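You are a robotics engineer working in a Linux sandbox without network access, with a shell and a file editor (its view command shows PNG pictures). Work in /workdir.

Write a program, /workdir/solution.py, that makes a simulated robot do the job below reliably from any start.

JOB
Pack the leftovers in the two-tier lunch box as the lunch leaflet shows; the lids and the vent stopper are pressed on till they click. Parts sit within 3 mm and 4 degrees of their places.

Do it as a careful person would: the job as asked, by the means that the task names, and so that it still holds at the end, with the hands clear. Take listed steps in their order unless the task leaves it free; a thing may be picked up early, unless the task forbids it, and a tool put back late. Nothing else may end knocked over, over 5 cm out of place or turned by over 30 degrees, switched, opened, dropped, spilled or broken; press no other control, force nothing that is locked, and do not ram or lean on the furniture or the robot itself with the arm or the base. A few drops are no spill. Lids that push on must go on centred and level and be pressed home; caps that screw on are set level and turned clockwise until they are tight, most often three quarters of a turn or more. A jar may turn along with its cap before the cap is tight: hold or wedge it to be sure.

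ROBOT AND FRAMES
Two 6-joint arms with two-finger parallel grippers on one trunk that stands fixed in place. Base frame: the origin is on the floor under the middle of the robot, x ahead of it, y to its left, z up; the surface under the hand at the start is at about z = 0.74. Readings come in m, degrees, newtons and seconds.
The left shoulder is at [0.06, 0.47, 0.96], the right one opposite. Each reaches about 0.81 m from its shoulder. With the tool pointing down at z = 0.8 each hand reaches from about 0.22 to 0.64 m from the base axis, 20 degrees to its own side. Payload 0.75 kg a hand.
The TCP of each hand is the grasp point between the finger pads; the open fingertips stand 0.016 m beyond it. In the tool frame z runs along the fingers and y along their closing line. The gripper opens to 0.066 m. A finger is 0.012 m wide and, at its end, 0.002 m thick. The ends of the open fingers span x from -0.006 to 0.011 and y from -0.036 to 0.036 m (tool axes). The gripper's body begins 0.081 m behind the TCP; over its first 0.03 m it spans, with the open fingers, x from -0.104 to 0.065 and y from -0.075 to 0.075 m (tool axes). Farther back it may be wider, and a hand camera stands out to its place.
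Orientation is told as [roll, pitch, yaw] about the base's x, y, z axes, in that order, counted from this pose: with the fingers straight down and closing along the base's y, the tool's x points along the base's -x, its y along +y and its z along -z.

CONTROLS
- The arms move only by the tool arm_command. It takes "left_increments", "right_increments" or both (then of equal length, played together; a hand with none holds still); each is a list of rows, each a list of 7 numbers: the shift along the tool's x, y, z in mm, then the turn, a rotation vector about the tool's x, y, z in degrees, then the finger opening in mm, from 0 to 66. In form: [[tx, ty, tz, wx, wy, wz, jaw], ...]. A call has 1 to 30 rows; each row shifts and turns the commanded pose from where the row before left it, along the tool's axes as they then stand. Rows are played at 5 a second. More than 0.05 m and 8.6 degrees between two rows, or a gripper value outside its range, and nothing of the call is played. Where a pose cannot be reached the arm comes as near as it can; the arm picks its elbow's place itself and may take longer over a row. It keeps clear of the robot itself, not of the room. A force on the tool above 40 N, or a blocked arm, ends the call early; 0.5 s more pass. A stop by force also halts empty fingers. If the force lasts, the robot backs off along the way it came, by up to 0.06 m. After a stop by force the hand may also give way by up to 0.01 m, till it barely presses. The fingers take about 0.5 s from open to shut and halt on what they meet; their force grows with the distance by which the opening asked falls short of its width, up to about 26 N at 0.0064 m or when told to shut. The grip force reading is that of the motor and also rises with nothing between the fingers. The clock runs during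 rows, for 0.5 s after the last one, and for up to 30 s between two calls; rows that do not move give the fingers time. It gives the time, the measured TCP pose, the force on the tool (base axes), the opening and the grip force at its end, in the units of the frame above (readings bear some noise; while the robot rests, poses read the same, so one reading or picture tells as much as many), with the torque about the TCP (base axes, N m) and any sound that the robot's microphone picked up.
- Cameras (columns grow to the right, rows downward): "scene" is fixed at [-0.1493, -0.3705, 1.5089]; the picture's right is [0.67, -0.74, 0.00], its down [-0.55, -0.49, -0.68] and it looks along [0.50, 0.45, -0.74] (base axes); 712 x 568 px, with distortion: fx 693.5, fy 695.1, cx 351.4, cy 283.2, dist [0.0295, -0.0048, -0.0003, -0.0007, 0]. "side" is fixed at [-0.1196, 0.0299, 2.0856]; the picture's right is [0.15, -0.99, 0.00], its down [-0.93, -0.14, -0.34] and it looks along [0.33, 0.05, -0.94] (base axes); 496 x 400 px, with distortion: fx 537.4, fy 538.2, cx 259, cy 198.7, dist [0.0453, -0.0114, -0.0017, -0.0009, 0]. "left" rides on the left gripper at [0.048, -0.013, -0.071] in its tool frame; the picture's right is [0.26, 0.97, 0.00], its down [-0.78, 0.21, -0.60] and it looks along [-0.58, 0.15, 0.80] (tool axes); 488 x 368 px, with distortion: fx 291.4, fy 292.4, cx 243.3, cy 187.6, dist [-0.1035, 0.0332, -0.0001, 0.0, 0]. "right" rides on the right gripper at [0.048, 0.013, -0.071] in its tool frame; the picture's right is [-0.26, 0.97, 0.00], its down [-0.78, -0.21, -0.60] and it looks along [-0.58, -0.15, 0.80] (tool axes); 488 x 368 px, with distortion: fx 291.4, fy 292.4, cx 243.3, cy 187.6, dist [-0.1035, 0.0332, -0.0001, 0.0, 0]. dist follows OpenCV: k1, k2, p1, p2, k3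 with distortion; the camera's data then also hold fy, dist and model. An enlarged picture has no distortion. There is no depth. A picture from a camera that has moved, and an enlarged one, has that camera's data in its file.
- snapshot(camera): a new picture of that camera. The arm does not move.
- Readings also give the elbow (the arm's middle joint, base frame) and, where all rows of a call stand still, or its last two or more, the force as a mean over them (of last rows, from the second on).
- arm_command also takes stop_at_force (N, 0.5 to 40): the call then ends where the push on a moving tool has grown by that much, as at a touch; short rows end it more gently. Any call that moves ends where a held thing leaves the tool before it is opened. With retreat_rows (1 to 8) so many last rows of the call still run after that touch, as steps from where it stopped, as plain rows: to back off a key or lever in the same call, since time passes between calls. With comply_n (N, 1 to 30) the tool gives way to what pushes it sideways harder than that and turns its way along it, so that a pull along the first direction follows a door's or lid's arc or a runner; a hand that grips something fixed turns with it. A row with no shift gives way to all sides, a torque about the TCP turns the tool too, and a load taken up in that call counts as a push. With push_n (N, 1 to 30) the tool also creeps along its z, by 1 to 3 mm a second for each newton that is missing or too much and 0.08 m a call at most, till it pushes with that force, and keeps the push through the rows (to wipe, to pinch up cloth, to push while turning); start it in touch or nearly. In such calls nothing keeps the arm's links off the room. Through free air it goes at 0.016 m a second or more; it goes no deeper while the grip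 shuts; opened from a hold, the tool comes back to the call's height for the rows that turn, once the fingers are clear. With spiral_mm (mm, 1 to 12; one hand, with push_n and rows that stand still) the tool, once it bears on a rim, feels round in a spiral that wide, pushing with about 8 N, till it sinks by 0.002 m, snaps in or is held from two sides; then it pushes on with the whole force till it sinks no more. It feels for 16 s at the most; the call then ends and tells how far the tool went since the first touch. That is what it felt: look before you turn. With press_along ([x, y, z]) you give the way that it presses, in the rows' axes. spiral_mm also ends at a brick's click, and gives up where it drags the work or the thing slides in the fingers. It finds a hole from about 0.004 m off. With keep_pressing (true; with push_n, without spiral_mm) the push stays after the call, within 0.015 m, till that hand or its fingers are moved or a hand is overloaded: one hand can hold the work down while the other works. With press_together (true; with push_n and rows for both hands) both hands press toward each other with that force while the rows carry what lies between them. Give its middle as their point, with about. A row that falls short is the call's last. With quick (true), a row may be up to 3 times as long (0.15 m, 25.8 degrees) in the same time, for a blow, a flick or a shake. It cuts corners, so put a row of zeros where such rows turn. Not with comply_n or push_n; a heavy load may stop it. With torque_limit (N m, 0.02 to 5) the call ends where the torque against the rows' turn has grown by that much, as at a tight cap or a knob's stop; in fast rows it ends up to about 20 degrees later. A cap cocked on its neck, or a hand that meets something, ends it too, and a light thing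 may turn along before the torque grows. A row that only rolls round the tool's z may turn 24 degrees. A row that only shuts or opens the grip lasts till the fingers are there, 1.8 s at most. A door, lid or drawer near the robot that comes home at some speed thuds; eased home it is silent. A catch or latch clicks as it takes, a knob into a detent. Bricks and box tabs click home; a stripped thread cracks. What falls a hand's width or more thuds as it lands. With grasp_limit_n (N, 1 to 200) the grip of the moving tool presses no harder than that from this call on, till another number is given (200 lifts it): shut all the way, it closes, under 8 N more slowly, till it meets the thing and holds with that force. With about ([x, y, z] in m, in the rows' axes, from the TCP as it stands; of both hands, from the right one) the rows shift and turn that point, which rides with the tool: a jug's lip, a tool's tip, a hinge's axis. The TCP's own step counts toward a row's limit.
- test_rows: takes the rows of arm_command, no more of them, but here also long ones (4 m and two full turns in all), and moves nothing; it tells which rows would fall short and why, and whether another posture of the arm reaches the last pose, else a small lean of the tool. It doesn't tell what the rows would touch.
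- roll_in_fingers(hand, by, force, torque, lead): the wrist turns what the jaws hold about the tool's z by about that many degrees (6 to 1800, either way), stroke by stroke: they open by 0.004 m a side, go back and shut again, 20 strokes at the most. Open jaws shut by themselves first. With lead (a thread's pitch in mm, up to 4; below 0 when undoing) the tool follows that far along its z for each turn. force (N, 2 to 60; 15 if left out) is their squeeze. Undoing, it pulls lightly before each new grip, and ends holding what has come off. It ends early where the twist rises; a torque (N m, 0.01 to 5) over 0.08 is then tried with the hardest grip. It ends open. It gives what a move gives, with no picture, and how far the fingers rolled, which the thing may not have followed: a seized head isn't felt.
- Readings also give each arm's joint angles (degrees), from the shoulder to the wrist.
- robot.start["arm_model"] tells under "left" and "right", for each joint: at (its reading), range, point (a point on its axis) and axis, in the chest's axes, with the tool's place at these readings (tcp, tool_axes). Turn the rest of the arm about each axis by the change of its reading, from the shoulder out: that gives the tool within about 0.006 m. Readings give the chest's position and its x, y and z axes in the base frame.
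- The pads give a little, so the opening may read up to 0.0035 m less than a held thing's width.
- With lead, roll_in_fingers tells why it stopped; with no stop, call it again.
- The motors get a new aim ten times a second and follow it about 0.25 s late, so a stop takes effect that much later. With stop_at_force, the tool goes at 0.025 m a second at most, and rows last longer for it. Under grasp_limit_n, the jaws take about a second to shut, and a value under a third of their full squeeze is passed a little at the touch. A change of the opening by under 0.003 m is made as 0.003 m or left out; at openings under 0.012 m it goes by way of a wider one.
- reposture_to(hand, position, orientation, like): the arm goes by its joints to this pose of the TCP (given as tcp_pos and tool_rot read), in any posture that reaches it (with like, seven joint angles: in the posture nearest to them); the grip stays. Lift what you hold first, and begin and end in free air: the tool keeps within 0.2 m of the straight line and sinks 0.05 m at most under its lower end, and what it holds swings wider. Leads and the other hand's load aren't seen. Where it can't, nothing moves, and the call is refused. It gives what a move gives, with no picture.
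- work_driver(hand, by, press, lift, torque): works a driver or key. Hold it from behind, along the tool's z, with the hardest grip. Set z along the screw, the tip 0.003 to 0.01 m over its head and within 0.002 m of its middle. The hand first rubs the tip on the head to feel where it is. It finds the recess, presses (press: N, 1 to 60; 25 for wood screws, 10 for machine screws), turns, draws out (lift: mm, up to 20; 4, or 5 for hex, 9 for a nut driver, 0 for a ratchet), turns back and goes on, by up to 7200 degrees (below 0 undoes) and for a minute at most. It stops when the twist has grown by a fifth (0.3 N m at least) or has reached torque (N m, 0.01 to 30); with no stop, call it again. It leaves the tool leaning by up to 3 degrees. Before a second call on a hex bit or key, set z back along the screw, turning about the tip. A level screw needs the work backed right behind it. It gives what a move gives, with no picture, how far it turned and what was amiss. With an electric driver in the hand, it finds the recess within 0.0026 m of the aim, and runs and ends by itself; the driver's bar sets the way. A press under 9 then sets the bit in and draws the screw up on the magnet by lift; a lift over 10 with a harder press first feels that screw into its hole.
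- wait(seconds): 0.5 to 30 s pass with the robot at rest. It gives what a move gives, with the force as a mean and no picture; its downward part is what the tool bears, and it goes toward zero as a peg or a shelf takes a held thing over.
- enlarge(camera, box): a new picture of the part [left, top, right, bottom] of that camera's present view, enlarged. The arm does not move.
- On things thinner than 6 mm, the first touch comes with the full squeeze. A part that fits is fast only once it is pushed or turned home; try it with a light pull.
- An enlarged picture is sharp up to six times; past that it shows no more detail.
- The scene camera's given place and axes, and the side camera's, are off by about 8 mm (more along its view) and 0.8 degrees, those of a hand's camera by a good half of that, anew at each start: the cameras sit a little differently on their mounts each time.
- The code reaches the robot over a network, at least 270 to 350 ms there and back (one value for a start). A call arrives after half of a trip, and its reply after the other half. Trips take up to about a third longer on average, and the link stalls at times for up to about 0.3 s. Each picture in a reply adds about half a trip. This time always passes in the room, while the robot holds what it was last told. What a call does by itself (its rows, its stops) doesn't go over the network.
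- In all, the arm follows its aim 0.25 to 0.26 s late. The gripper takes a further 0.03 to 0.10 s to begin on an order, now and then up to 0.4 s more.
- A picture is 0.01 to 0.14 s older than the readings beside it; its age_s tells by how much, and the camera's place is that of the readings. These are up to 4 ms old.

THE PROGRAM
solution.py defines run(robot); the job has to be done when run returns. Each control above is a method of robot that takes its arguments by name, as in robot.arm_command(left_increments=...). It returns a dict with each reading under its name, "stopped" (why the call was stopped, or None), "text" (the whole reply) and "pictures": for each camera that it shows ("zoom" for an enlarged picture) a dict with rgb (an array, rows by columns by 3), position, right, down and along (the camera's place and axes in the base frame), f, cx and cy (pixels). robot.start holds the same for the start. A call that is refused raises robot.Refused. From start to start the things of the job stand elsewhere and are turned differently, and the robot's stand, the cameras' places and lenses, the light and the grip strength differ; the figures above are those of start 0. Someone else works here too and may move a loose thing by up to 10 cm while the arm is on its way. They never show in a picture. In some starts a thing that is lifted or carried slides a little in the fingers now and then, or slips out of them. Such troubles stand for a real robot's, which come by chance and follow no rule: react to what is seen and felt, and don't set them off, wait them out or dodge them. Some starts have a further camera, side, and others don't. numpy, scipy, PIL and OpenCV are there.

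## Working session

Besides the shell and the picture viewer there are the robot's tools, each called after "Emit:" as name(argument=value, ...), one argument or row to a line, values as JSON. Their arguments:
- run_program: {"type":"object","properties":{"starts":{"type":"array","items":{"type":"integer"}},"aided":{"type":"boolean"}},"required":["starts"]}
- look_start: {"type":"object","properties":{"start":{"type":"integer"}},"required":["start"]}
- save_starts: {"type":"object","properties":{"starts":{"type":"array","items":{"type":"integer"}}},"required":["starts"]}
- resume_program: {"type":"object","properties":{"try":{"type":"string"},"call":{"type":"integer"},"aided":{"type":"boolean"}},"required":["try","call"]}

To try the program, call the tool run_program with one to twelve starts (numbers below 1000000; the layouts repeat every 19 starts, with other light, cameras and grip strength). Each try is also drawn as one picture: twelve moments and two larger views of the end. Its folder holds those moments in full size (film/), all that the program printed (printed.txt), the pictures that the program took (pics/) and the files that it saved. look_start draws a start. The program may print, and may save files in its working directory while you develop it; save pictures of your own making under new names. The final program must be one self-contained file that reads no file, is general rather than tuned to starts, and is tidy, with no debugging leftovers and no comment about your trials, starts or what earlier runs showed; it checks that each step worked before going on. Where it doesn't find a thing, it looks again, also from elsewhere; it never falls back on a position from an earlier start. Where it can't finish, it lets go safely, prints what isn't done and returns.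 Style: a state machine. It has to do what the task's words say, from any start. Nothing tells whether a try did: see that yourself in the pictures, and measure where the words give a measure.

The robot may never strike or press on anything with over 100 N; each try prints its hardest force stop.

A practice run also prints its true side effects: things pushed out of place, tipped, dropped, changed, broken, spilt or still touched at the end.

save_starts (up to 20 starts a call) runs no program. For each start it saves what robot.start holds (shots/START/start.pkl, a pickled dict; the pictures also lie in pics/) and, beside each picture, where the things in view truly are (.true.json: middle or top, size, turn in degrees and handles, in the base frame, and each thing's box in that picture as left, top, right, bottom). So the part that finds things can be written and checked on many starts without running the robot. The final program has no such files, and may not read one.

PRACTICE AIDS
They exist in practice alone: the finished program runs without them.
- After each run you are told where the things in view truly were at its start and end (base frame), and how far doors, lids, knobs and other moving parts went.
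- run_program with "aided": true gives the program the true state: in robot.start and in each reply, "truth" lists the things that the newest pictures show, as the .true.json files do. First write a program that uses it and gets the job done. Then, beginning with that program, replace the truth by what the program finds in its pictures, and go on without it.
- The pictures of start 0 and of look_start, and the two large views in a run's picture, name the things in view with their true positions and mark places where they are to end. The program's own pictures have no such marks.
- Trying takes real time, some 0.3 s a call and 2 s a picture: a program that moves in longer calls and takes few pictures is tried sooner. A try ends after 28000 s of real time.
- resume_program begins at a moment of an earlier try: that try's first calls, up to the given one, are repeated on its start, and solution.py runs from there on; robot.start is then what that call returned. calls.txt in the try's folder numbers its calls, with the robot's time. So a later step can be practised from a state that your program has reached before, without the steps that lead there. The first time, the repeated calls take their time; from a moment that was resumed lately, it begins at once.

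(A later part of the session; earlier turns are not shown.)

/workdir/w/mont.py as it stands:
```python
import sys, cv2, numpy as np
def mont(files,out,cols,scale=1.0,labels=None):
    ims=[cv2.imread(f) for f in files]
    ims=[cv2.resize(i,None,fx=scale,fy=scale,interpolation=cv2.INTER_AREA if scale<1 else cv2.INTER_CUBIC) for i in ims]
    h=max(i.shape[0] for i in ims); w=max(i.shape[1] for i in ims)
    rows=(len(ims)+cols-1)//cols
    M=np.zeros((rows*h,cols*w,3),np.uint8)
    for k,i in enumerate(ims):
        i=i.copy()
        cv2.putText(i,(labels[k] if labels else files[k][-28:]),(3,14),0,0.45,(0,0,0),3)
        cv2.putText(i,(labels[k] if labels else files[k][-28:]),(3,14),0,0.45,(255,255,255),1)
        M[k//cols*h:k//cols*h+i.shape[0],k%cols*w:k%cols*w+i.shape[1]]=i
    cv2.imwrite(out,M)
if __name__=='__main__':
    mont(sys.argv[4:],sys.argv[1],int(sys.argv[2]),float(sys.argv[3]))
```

View /workdir/w/a.png

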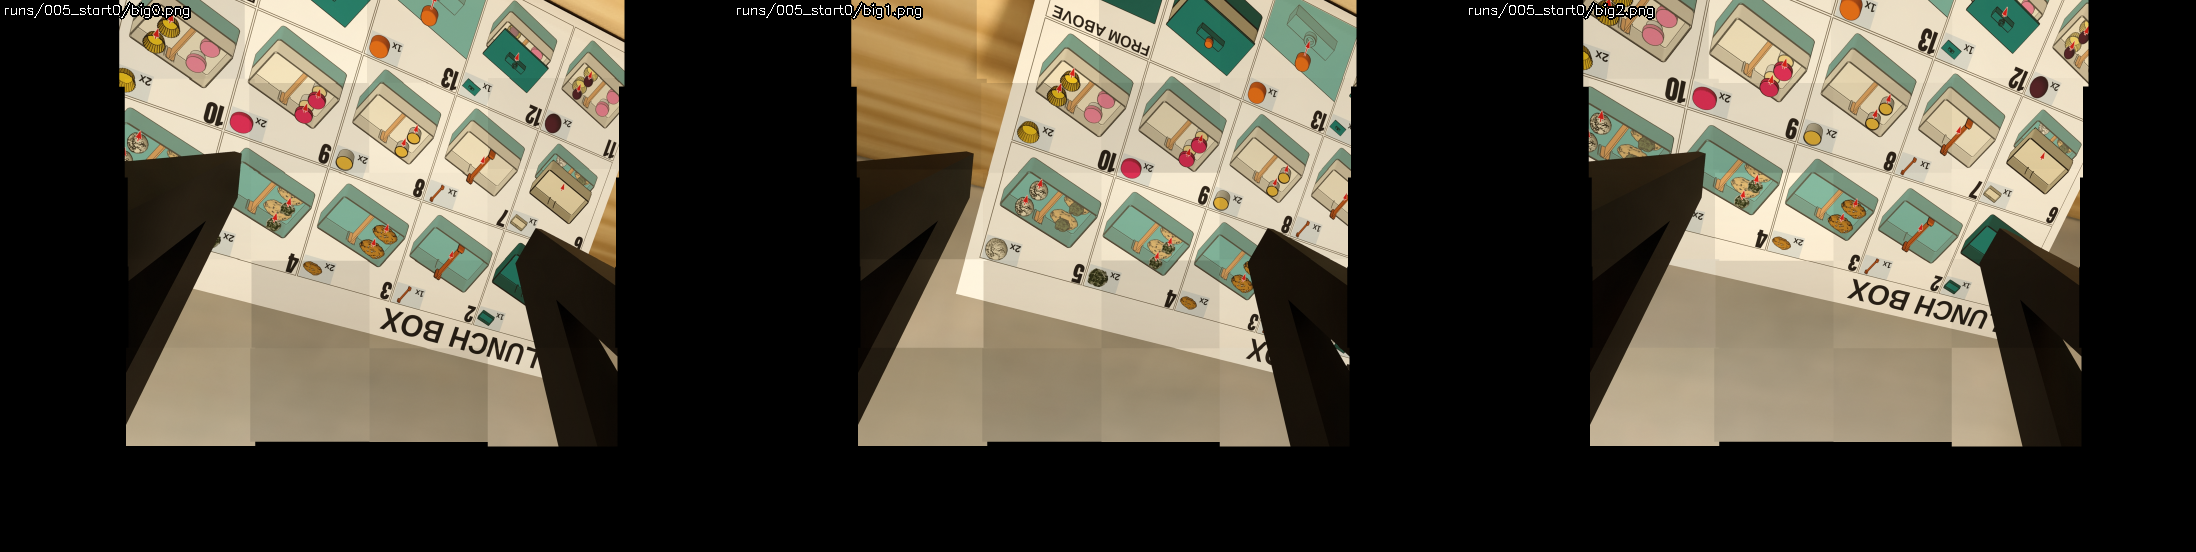

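```bash
cd /workdir; cat > w/rect.py <<'E'
import cv2, numpy as np
from scipy.optimize import least_squares
from scipy.spatial.transform import Rotation as Rot
K=np.array([[291.4*6,0,243.3*6],[0,291.4*6,187.6*6],[0,0,1]]);Ki=np.linalg.inv(K)
for k in range(3):
    im=cv2.imread(f'runs/005_start0/big{k}.png')
    g=cv2.cvtColor(im,cv2.COLOR_BGR2GRAY)
    L=cv2.createLineSegmentDetector().detect(g)[0][:,0]
    d=L[:,2:]-L[:,:2]; ln=np.hypot(*d.T); ang=np.degrees(np.arctan2(d[:,1],d[:,0]))%180
    ok=ln>200
    a=np.c_[L[:,:2],np.ones(len(L))]@Ki.T; b=np.c_[L[:,2:],np.ones(len(L))]@Ki.T
    n=np.cross(a,b); n/=np.linalg.norm(n,axis=1)[:,None]
    h=ok&(ang>10)&(ang<26); v=ok&(ang>100)&(ang<125)
    best=None
    rng=np.random.default_rng(0)
    H=n[h];V=n[v]
    for t in range(20000):
        i,j=rng.choice(len(H),2,replace=False); x=np.cross(H[i],H[j]); x/=np.linalg.norm(x)
        y=np.cross(x,V[rng.integers(len(V))]); y/=np.linalg.norm(y)
        s=ln[h][abs(H@x)<0.002].sum()+ln[v][abs(V@y)<0.002].sum()
        if best is None or s>best[0]: best=(s,x,y)
    s,x,y=best
    if x[0]>0:x=-x
    if y[1]>0:y=-y
    R=np.c_[x,y,np.cross(x,y)]
    def f(p):
        Q=R@Rot.from_rotvec(p).as_matrix()
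        return np.r_[H@Q[:,0]*ln[h]/300,V@Q[:,1]*ln[v]/300]
    p=least_squares(f,np.zeros(3),loss='cauchy',f_scale=0.001).x
    R=R@Rot.from_rotvec(p).as_matrix()
    print(k,s,h.sum(),v.sum(),R[:,2])
    c=R.T@Ki@np.array([1450,600,1]); c/=c[2]
    F=2300
    K2=np.array([[F,0,1700-F*c[0]],[0,F,1200-F*c[1]],[0,0,1]])
    out=cv2.warpPerspective(im,K2@R.T@Ki,(3400,2400),flags=cv2.INTER_CUBIC)
    cv2.imwrite(f'w/leaf{k}.png',out)
E
python3 w/rect.py; python3 w/mont.py w/a.png 2 0.25 w/leaf[01].png
```

```text
0 31331.186 44 45 [-0.2198409  -0.16603276  0.96130282]
1 26433.078 37 42 [-0.21072936 -0.16447008  0.96360922]
2 27673.26 40 41 [-0.17527536 -0.36915524  0.91268996]
```

View /workdir/w/a.png

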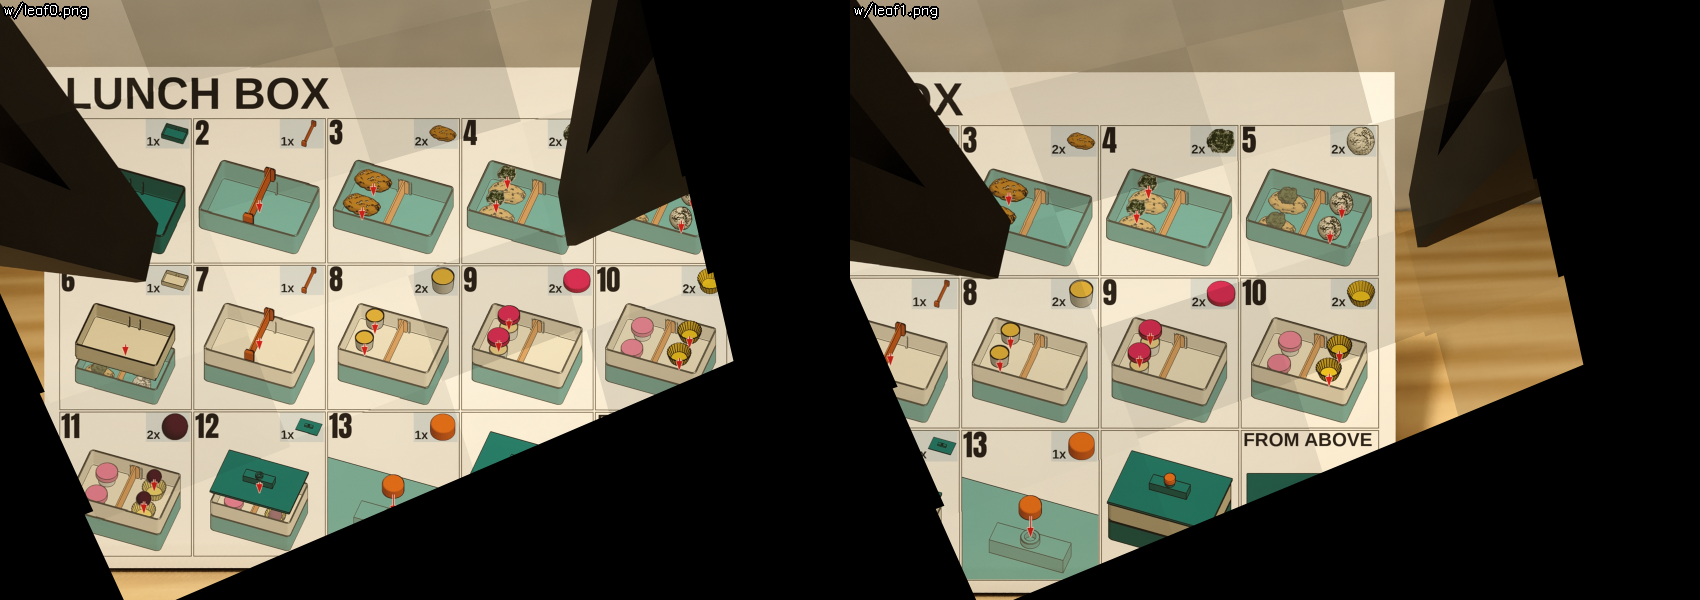

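```bash
cd /workdir; python3 - <<'E'
import cv2, numpy as np
a=cv2.imread('w/leaf0.png'); b=cv2.imread('w/leaf1.png')
P={2:(a,775,475),3:(a,1310,475),4:(b,1000,505),5:(b,1560,505),6:(a,240,1060),7:(a,775,1060),8:(a,1310,1060),9:(b,1000,1110),10:(b,1560,1110),11:(a,240,1650),12:(a,775,1650),13:(b,445,1720)}
for k,(im,x,y) in P.items():
    cv2.imwrite(f'w/p{k}.png',im[y:y+600,x:x+560])
E
python3 w/mont.py w/a.png 2 1.7 w/p{2,3,4,5}.png; python3 w/mont.py w/b.png 2 1.7 w/p{8,9,10,11}.png
```

```text
(no output)
```

View /workdir/w/a.png

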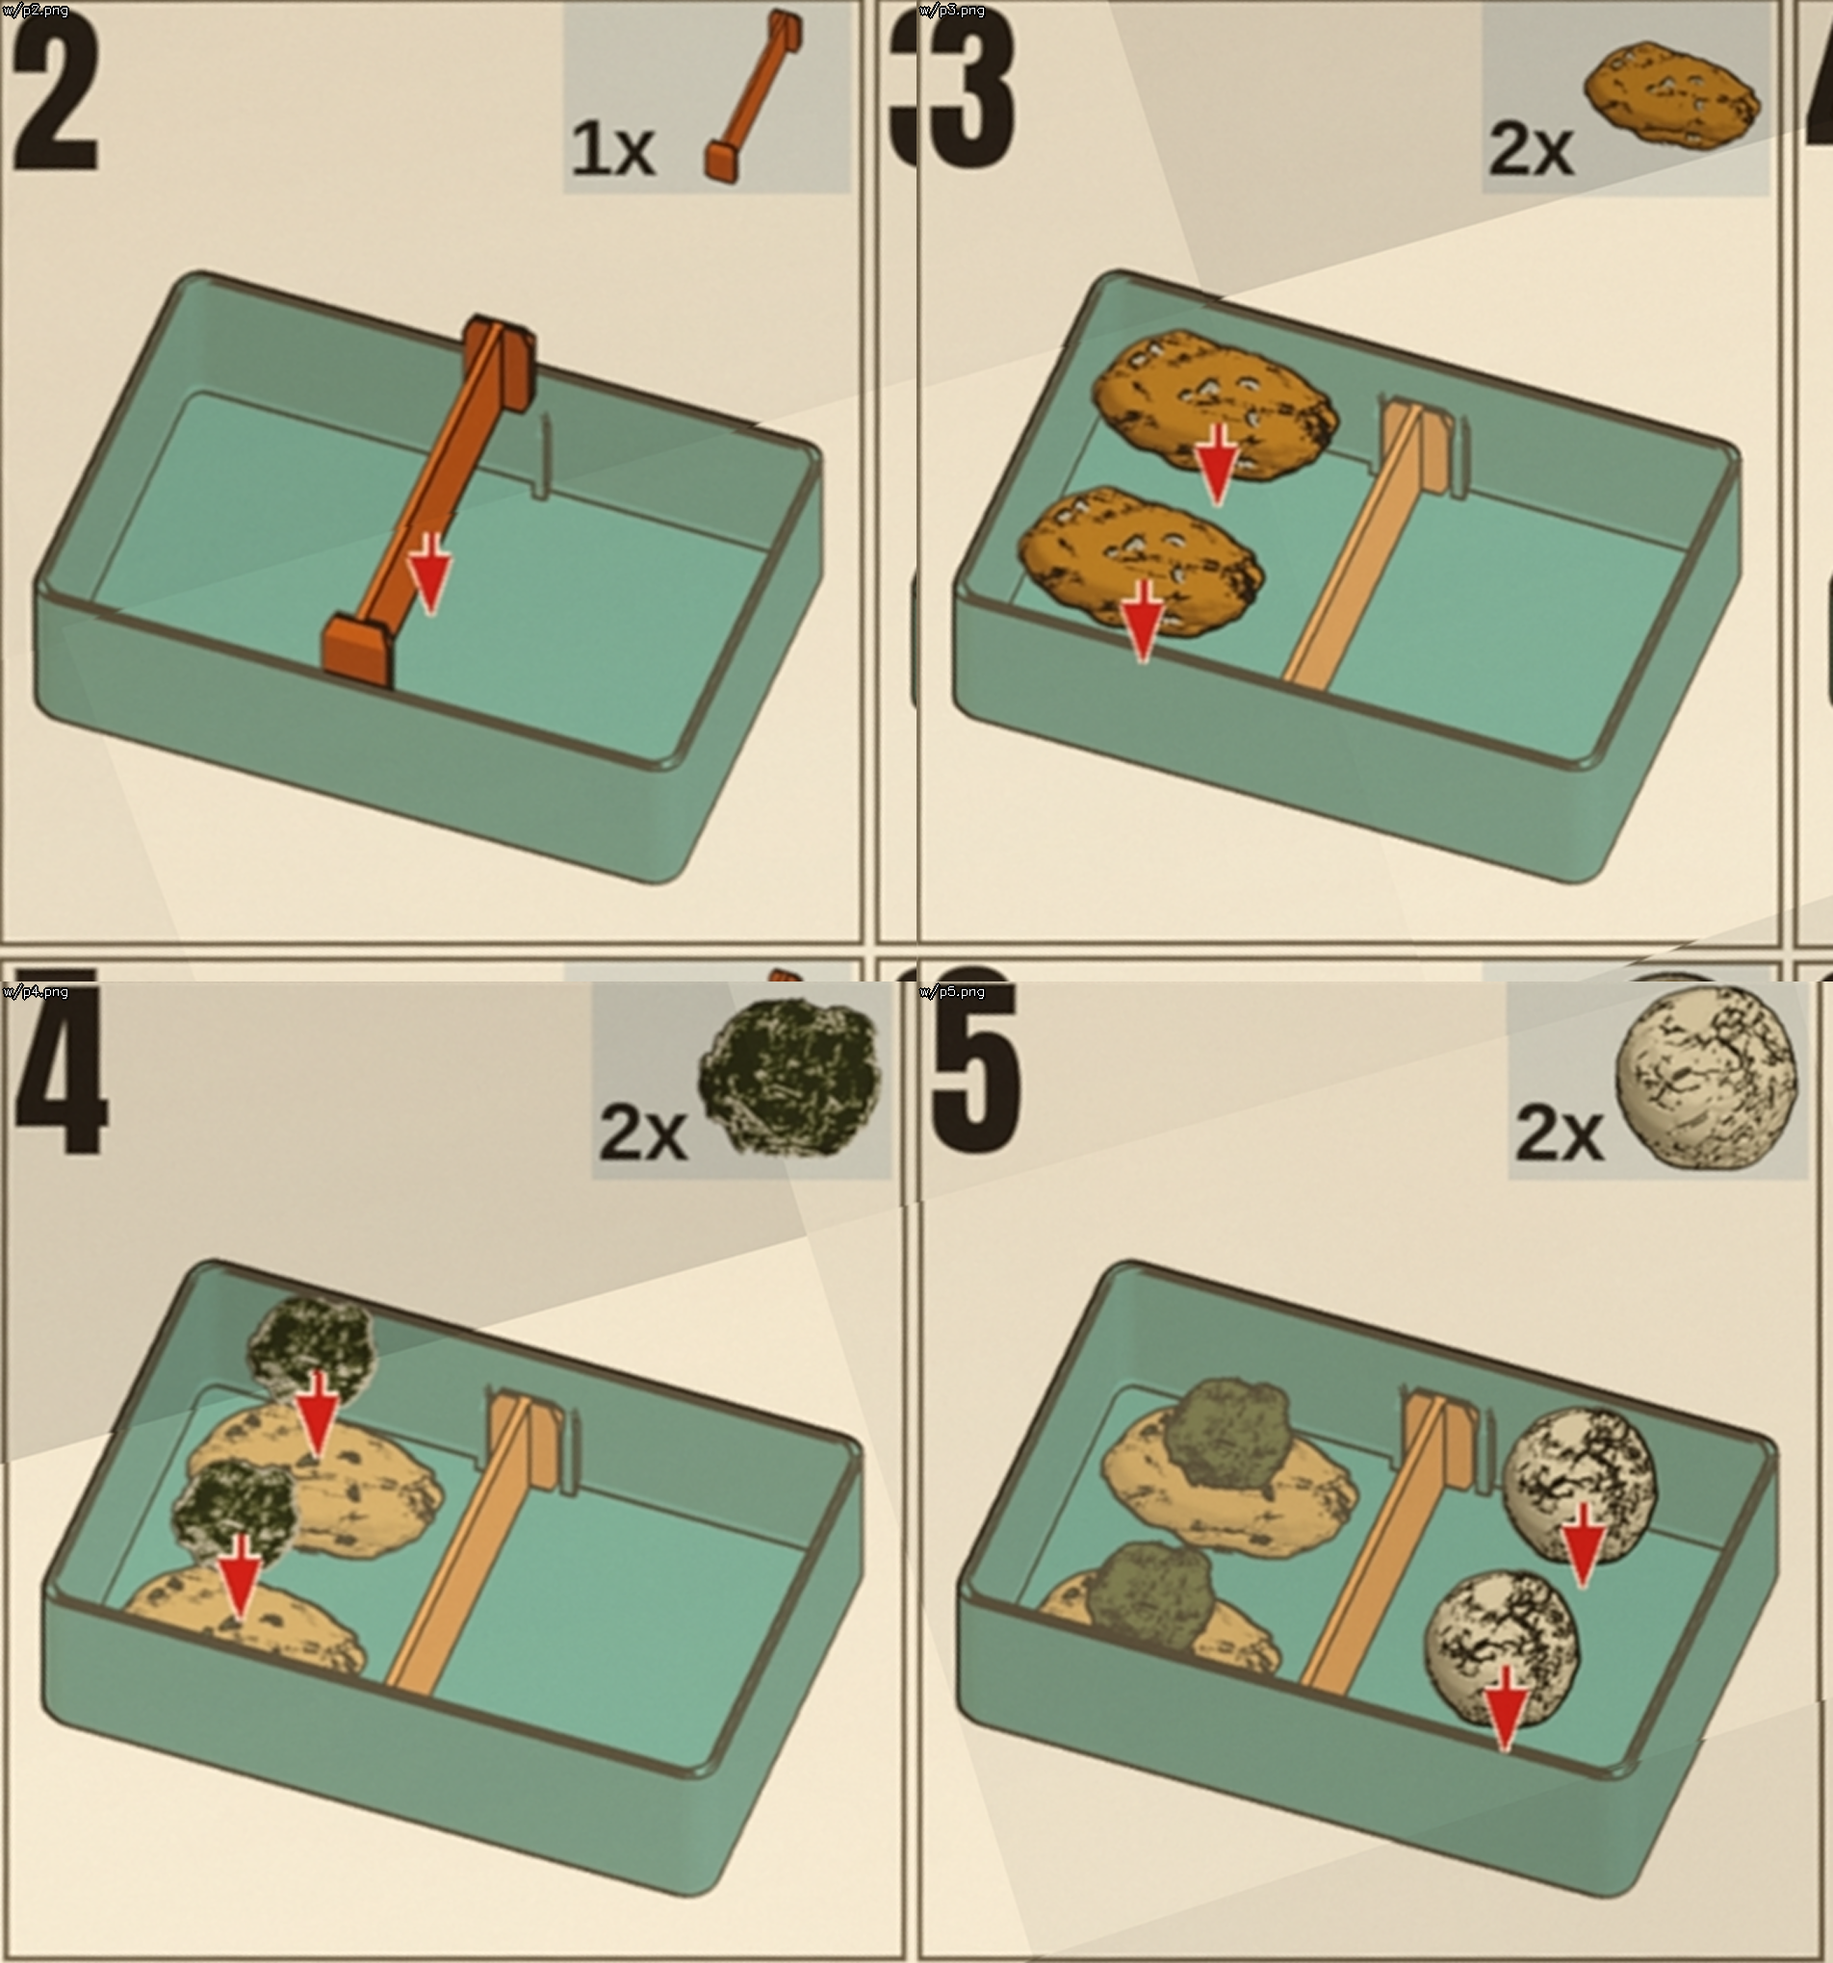

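View /workdir/w/b.png

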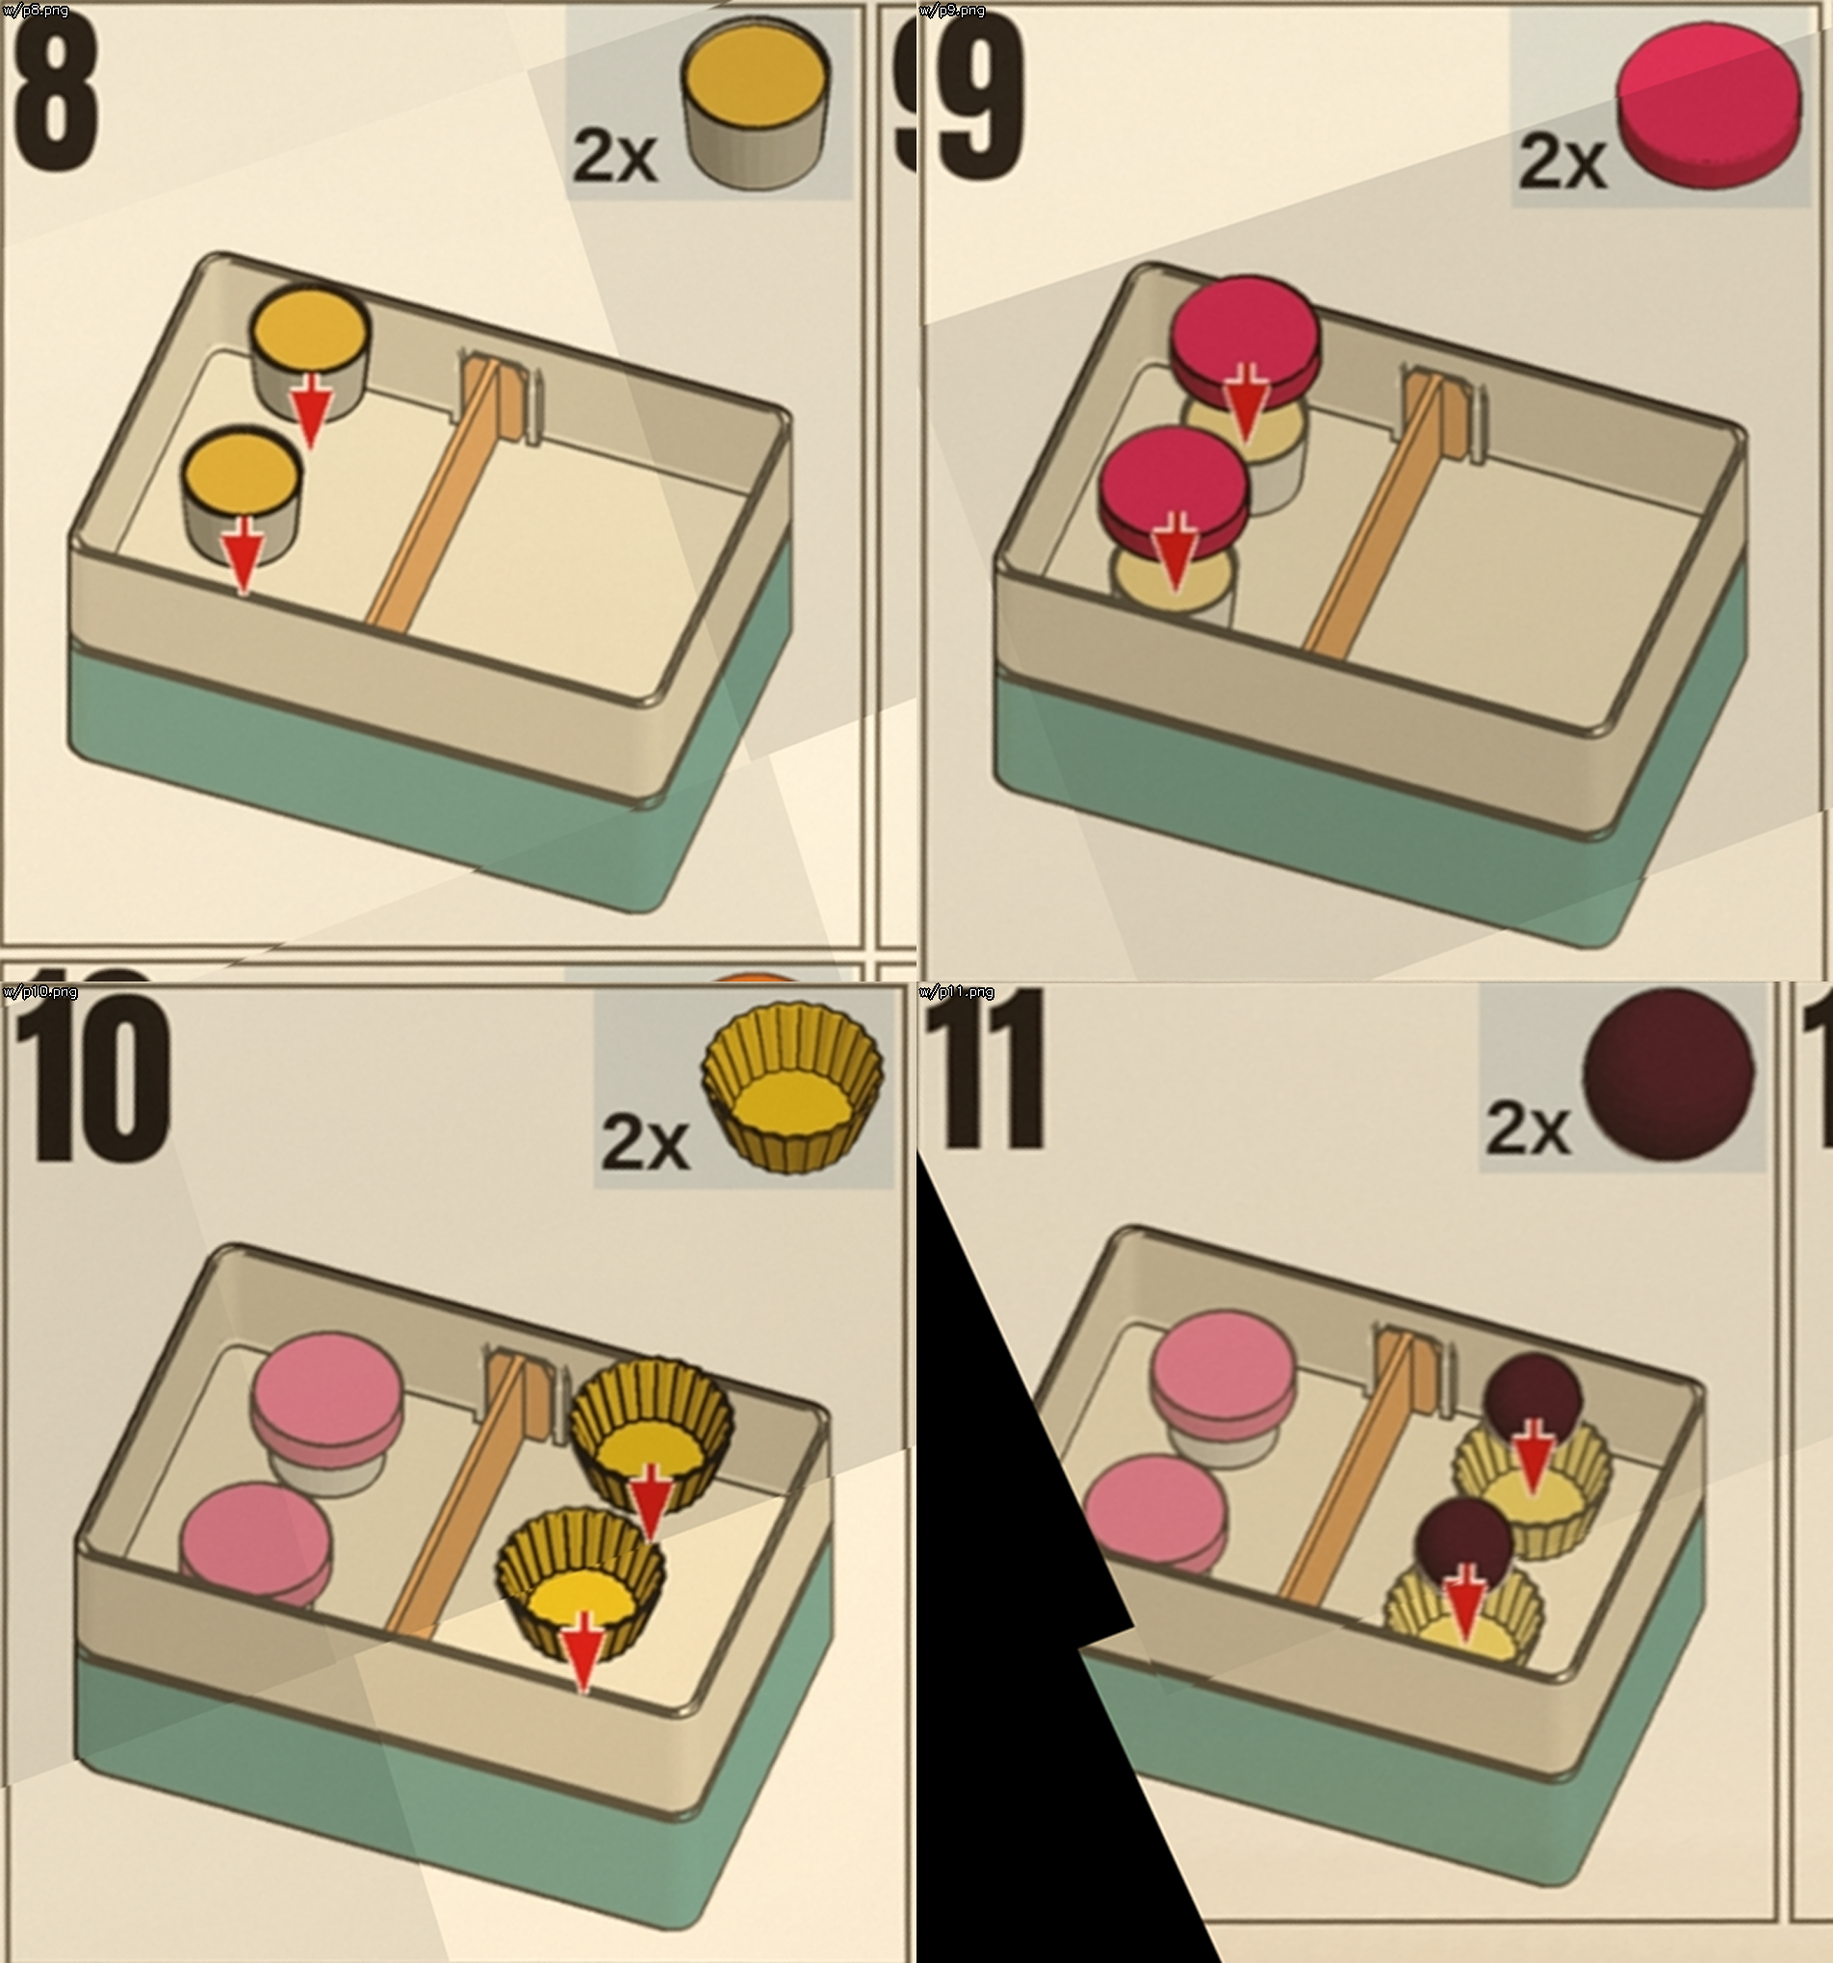

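```bash
cd /workdir; python3 - <<'E'
import json,glob
for f in sorted(glob.glob('runs/005_start0/pics/*zoom.json'))[:22:2]:
    d=json.load(open(f)); print(f[-14:],d['position'],d['along'],d['f'],d['cx'],d['cy'])
E
cat > solution.py <<'E'
import numpy as np, cv2, pickle, time
def run(robot):
    for k,(pos,o,cs) in enumerate([([0.43,0.17,1.08],[0,-32,0],[(300,172),(243,152),(320,103),(264,80),(198,62),(120,35),(372,125),(345,45),(398,55),(185,135)]),([0.43,0.05,1.08],[0,-32,0],[(205,137),(274,158),(230,58),(303,82),(355,108),(378,32),(315,20)])]):
        r=robot.reposture_to(hand='left',position=pos,orientation=o)
        robot.wait(seconds=20)
        robot.snapshot(camera='left')
        for x,y in cs:
            y=max(y,36)
            z=robot.enlarge(camera='left',box=[x-47,y-35,x+47,y+35])['pictures']['zoom']
E
```

```text
/005_zoom.json [0.3509, 0.1567, 1.1113] [0.9091, 0.1573, -0.3858] 1558.5 878.2 1064.0
/007_zoom.json [0.3509, 0.1567, 1.1112] [0.909, 0.1574, -0.3859] 1609.2 -5.9 1082.2
/009_zoom.json [0.351, 0.1567, 1.111] [0.909, 0.1576, -0.3859] 1628.7 896.8 757.2
/011_zoom.json [0.351, 0.1567, 1.1107] [0.9088, 0.1577, -0.3863] 1695.4 -14.5 772.4
/013_zoom.json [0.3511, 0.1567, 1.1106] [0.9088, 0.1577, -0.3864] 1658.8 902.3 426.3
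/016_zoom.json [0.3511, 0.1567, 1.1105] [0.9087, 0.1578, -0.3864] 1729.8 -16.3 432.2
/018_zoom.json [0.3512, 0.1567, 1.1103] [0.9087, 0.1579, -0.3865] 1669.1 904.9 86.4
/020_zoom.json [0.3512, 0.1567, 1.1102] [0.9086, 0.158, -0.3866] 1735.4 -16.3 84.5
/022_zoom.json [0.3514, 0.1565, 1.1101] [0.9086, 0.1583, -0.3864] 1640.3 898.2 -247.5
/024_zoom.json [0.3514, 0.1565, 1.11] [0.9086, 0.1584, -0.3865] 1716.9 -16.2 -260.7
/031_zoom.json [0.3525, 0.0378, 1.1069] [0.9112, 0.1532, -0.3824] 1558.5 878.2 1064.0
```

Emit:
run_program(
  starts=[0],
  aided=true,
)

```text
start 0: the program ran to its end; ended at 54 s after 23 calls; force stops 0; side effects: none; picture: runs/006_start0/film.png
truly, at the start (base frame, m): lower lunch box tier middle [0.365, 0.129, 0.767], turned -92.0 degrees; upper lunch box tier middle [0.426, 0.37, 0.771], turned -90.0 degrees; divider middle [0.27, 0.513, 0.762], turned -90.0 degrees; leftover chicken piece middle [0.233, -0.055, 0.755], turned -95.0 degrees; leftover spinach clump middle [0.306, -0.038, 0.752], turned -90.0 degrees; rice ball middle [0.306, -0.172, 0.76], turned -90.0 degrees; sauce pot middle [0.384, -0.038, 0.757], turned -90.0 degrees; fluted cup middle [0.463, -0.04, 0.755], turned -90.0 degrees; small plum middle [0.446, -0.179, 0.759], turned 1.0 degrees; divider middle [0.426, 0.513, 0.762], turned -90.0 degrees; leftover chicken piece middle [0.233, -0.16, 0.755], turned -85.0 degrees; leftover spinach clump middle [0.306, -0.106, 0.752], turned -10.0 degrees; rice ball middle [0.294, -0.26, 0.76], turned 44.0 degrees; sauce pot middle [0.384, -0.106, 0.757], turned -90.0 degrees; fluted cup middle [0.565, -0.13, 0.751], turned -6.0 degrees; small plum middle [0.463, -0.246, 0.759], turned -90.0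 degrees
truly, at the end (base frame, m): lower lunch box tier middle [0.365, 0.129, 0.767], turned -92.0 degrees; upper lunch box tier middle [0.426, 0.37, 0.771], turned -90.0 degrees; divider middle [0.27, 0.513, 0.762], turned -90.0 degrees; leftover chicken piece middle [0.233, -0.055, 0.755], turned -95.0 degrees; leftover spinach clump middle [0.306, -0.038, 0.752], turned -90.0 degrees; rice ball middle [0.306, -0.172, 0.76], turned -90.0 degrees; sauce pot middle [0.384, -0.038, 0.757], turned -90.0 degrees; fluted cup middle [0.463, -0.04, 0.755], turned -90.0 degrees; small plum middle [0.446, -0.179, 0.759], turned 1.0 degrees; divider middle [0.426, 0.513, 0.762], turned -90.0 degrees; leftover chicken piece middle [0.233, -0.16, 0.755], turned -85.0 degrees; leftover spinach clump middle [0.306, -0.106, 0.752], turned -10.0 degrees; rice ball middle [0.294, -0.26, 0.76], turned 44.0 degrees; sauce pot middle [0.384, -0.106, 0.757], turned -90.0 degrees; fluted cup middle [0.565, -0.13, 0.751], turned -6.0 degrees; small plum middle [0.463, -0.246, 0.759], turned -90.0 degrees
```

```bash
cd /workdir; d=$(ls -d runs/* | tail -1); python3 w/mont.py w/a.png 6 0.55 $d/pics/*zoom.png
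```

```text
(no output)
```

View /workdir/w/a.png

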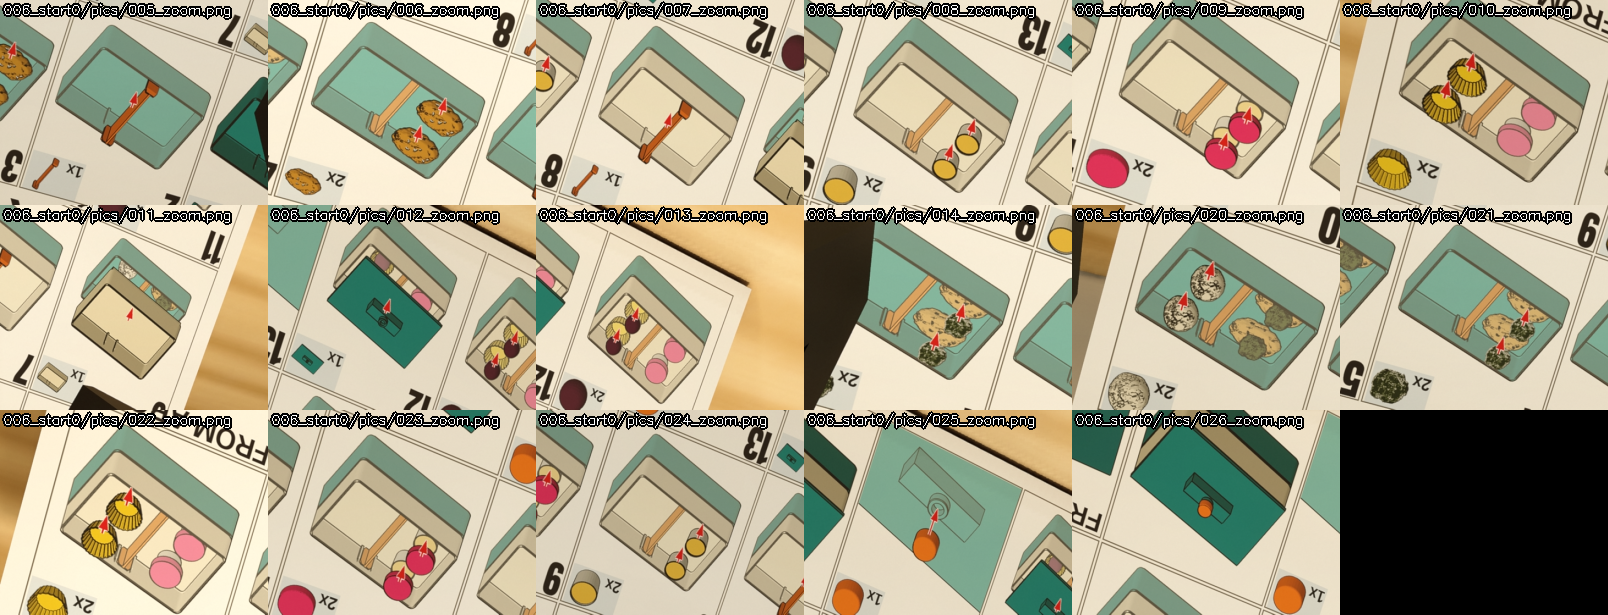

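```bash
cd /workdir; cat > w/panel.py <<'E'
import cv2, numpy as np, json
from scipy.optimize import least_squares
from scipy import ndimage as ndi
def rrect(a,b,r,n=8):
    P=[]
    for k,(sx,sy) in enumerate([(1,1),(-1,1),(-1,-1),(1,-1)]):
        t=np.radians(np.linspace(0,90,n)+90*k)
        P.append(np.c_[sx*(a-r)+r*np.cos(t),sy*(b-r)+r*np.sin(t)])
    return np.vstack(P)
def dens(P,step=2):
    out=[]
    for p,q in zip(P,np.roll(P,-1,0)):
        n=max(1,int(np.linalg.norm(q-p)/step)); out+= [p+(q-p)*i/n for i in range(n)]
    return np.array(out)
def prj(P,p):
    s,a,e,x0,y0=p[:5]; a=np.radians(a); e=np.radians(e)
    x=P[:,0]*np.cos(a)+P[:,1]*np.sin(a); y=-P[:,0]*np.sin(a)+P[:,1]*np.cos(a)
    return np.c_[x0+s*x,y0-s*(y*np.sin(e)+P[:,2]*np.cos(e))]
exec(open('w/rect.py').read().replace('range(3)','range(2)').replace("    c=R.T@Ki","    globals().setdefault('RS',[]).append(R); continue\n    c=R.T@Ki"))
res={}
for name,n,k,H in [('3',6,0,54),('4',21,1,54),('5',20,1,54),('8',8,0,102),('9',23,1,102),('10',22,1,102),('11',13,0,102),('2',5,0,54),('7',7,0,102),('12',12,0,102),('6',11,0,54),('13',25,1,0),('14',26,1,0)]:
    f=f'runs/006_start0/pics/{n:03d}_zoom'; im=cv2.imread(f+'.png'); d=json.load(open(f+'.json'))
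    Kz=np.array([[d['f'],0,d['cx']],[0,d['f'],d['cy']],[0,0,1]]); A=RS[k].T@np.linalg.inv(Kz)
    c=A@[244,184,1]; c/=c[2]; F=3800
    out=cv2.warpPerspective(im,np.array([[F,0,480-F*c[0]],[0,F,450-F*c[1]],[0,0,1]])@A,(960,900),flags=cv2.INTER_CUBIC,borderMode=cv2.BORDER_REPLICATE)
    cv2.imwrite(f'w/q{name}.png',out)
    if name in('12','6','13','14'):continue
    g=cv2.GaussianBlur(out.max(2).astype(float),(0,0),1.5)
    ridge=ndi.gaussian_laplace(np.log(g+5),2.0)
    bg=ndi.binary_fill_holes(ridge>0.008); bg=ndi.binary_opening(bg,iterations=12); lab,_=ndi.label(bg); m=lab==lab[450,480]
    ys,xs=np.nonzero(m); s=(xs.max()-xs.min())/226
    ring=dens(rrect(98,65,7))
    def sil(p):
        Q=prj(np.vstack([np.c_[ring,np.zeros(len(ring))],np.c_[ring,np.full(len(ring),p[5])]]),p)
        return Q
    p=np.array([s,20,50,(xs.max()+xs.min())/2,ys.max()-s*(72*0.94+98*.34-4)*.766+15,H])
    from scipy.spatial import ConvexHull
    for it,rad in enumerate([25,15,8,5,4]):
        Q=sil(p); hv=ConvexHull(Q).vertices; C=dens(Q[hv],6)
        T=np.roll(C,-1,0)-np.roll(C,1,0); N=np.c_[T[:,1],-T[:,0]]; N/=np.linalg.norm(N,axis=1)[:,None]
        t=np.arange(-rad,rad+.1,.25); S=C[:,None]+t[None,:,None]*N[:,None]
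        pr=ndi.map_coordinates(g,[S[...,1],S[...,0]],order=1); gr=np.gradient(pr,axis=1)
        E=C+t[gr.argmax(1)][:,None]*N
        def fres(p):
            return (N@sil(p).T).max(1)-(N*E).sum(1)
        o=least_squares(fres,p,loss='cauchy',f_scale=1.); p=o.x
    print(name,p.round(2),np.median(abs(o.fun)).round(2))
    res[name]=p.tolist()
    r=(out[...,2].astype(int)-out[...,1]>130)&(out[...,0]<out[...,1]+15)&(out[...,1]<60)
    lab,nn=ndi.label(ndi.binary_opening(r,iterations=2))
    for i in range(1,nn+1):
        ys,xs=np.nonzero(lab==i)
        if len(xs)>600: print('   arrow x mm',((xs.mean()-p[3])/p[0]).round(2),'tip y mm',((p[4]-ys.max())/p[0]).round(2),len(xs))
json.dump(res,open('w/panels.json','w'))
E
python3 w/panel.py
```

```text
0 31331.186 44 45 [-0.2198409  -0.16603276  0.96130282]
1 26433.078 37 42 [-0.21072936 -0.16447008  0.96360922]
3 [  3.54  20.    49.99 489.5  504.32  53.99] 0.75
   arrow x mm -37.22 tip y mm 41.64 845
   arrow x mm -58.4 tip y mm -3.3 838
4 [  3.7   20.13  50.49 426.66 534.34  51.29] 0.74
   arrow x mm -37.23 tip y mm 53.08 944
   arrow x mm -58.17 tip y mm 8.74 928
5 [  4.11  21.5   44.62 476.68 622.47  58.13] 1.38
   arrow x mm 26.07 tip y mm 36.14 989
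   arrow x mm 7.17 tip y mm -4.27 994
8 [  3.95  22.55  40.22 470.37 635.03 115.08] 1.84
   arrow x mm -29.29 tip y mm 89.98 907
   arrow x mm -46.66 tip y mm 53.23 868
9 [  3.39  20.44  49.75 512.35 488.8  101.26] 1.07
   arrow x mm -37.22 tip y mm 84.49 951
   arrow x mm -58.14 tip y mm 40.3 937
10 [  3.4   19.98  50.07 392.04 546.89 101.76] 1.0
   arrow x mm 58.98 tip y mm 49.43 983
   arrow x mm 38.08 tip y mm 4.38 980
11 [  4.09  23.73  43.01 470.63 629.   114.68] 2.58
   arrow x mm 65.6 tip y mm 102.43 773
   arrow x mm 48.87 tip y mm 66.74 795
2 [  3.55  20.57  50.39 482.61 522.21  51.29] 1.15
   arrow x mm 0.4 tip y mm 10.76 790
7 [  3.26  20.    49.99 455.01 533.69 101.93] 0.75
   arrow x mm 0.51 tip y mm 45.35 831
```

```bash
cd /workdir; python3 - <<'E'
s=open('w/panel.py').read()
s=s.replace("    from scipy.spatial import ConvexHull\n","""    from scipy.spatial import ConvexHull
    best=None
    rs=ndi.gaussian_filter(np.clip(ridge,0,0.03),2)
    Q=sil([1,20,50,0,0,H]); C0=dens(Q[ConvexHull(Q).vertices],5)
    for s_ in np.arange(3.0,4.0,0.04):
        ker=np.zeros((900,960),np.float32); q=np.round(C0*s_).astype(int); q0=q.min(0); q-=q0
        ker=np.zeros(q.max(0)[::-1]+1,np.float32); ker[q[:,1],q[:,0]]=1
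        sc=cv2.matchTemplate(rs.astype(np.float32),ker,cv2.TM_CCORR); _,v,_,l=cv2.minMaxLoc(sc)
        if best is None or v>best[0]: best=(v,s_,l[0]-q0[0],l[1]-q0[1])
    p=np.array([best[1],20,50,best[2],best[3],H])
""").replace("[25,15,8,5,4]","[8,5,4]").replace("o=least_squares(fres,p,loss='cauchy',f_scale=1.); p=o.x","o=least_squares(lambda z:fres([z[0],20,50,z[1],z[2],H]),p[[0,3,4]],loss='cauchy',f_scale=1.); p[[0,3,4]]=o.x")
open('w/panel.py','w').write(s)
E
python3 w/panel.py
cat > w/ov.py <<'E'
import cv2,json,numpy as np
src=open('w/panel.py').read().split('exec(')[0]; exec(src)
R=json.load(open('w/panels.json'))
def circ(im,p,x,y,z,r,col=(255,0,0),ry=None):
    t=np.linspace(0,2*np.pi,90); Q=prj(np.c_[x+r*np.cos(t),y+(ry or r)*np.sin(t),np.full(90,z)],p)
    for q in Q: cv2.circle(im,(int(q[0]*16),int(q[1]*16)),16,col,-1,cv2.LINE_AA,4)
I={k:cv2.imread(f'w/q{k}.png') for k in R}
for y in (-30.5,30.5):
    circ(I['9'],R['9'],-51,y,48+3+26,19); circ(I['9'],R['9'],-51,y,48+3,17)
    circ(I['10'],R['10'],-51,y,48+3+28.5,22.5)
    circ(I['11'],R['11'],51,y,48+3+23,24.5)
    circ(I['11'],R['11'],-51,y,48+3+28.5,22.5)
    circ(I['5'],R['5'],-51,y,3+11,35,ry=20)
    circ(I['5'],R['5'],-51,y,3+22+8,16.5)
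cv2.imwrite('w/a.png',np.vstack([np.hstack([I['5'][100:650,50:900],I['9'][50:600,100:950]]),np.hstack([I['10'][100:650,0:850],I['11'][100:650,50:900]])]))
E
python3 w/ov.py
```

```text
0 31331.186 44 45 [-0.2198409  -0.16603276  0.96130282]
1 26433.078 37 42 [-0.21072936 -0.16447008  0.96360922]
3 [  3.54  20.    50.   489.72 504.86  54.  ] 0.74
   arrow x mm -37.28 tip y mm 41.79 845
   arrow x mm -58.46 tip y mm -3.15 838
4 [  3.68  20.    50.   426.86 537.84  54.  ] 0.76
   arrow x mm -37.45 tip y mm 54.27 944
   arrow x mm -58.48 tip y mm 9.73 928
5 [  3.67  20.    50.   412.93 555.14  54.  ] 1.08
   arrow x mm 46.5 tip y mm 22.09 989
   arrow x mm 25.37 tip y mm -23.1 994
8 [  3.26  20.    50.   475.83 531.38 102.  ] 0.73
   arrow x mm -37.16 tip y mm 77.18 907
   arrow x mm -58.2 tip y mm 32.66 868
9 [  3.39  20.    50.   512.49 489.1  102.  ] 0.75
   arrow x mm -37.28 tip y mm 84.63 951
   arrow x mm -58.21 tip y mm 40.42 937
10 [  3.4   20.    50.   392.74 547.37 102.  ] 0.76
   arrow x mm 58.77 tip y mm 49.57 983
   arrow x mm 37.87 tip y mm 4.53 980
11 [  3.03  20.    50.   451.37 675.69 102.  ] 1.88
   arrow x mm 95.06 tip y mm 153.92 773
   arrow x mm 72.44 tip y mm 105.66 795
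2 [  3.54  20.    50.   482.87 525.12  54.  ] 0.75
   arrow x mm 0.33 tip y mm 11.62 790
7 [  3.26  20.    50.   455.33 533.68 102.  ] 0.7
   arrow x mm 0.41 tip y mm 45.35 831
```

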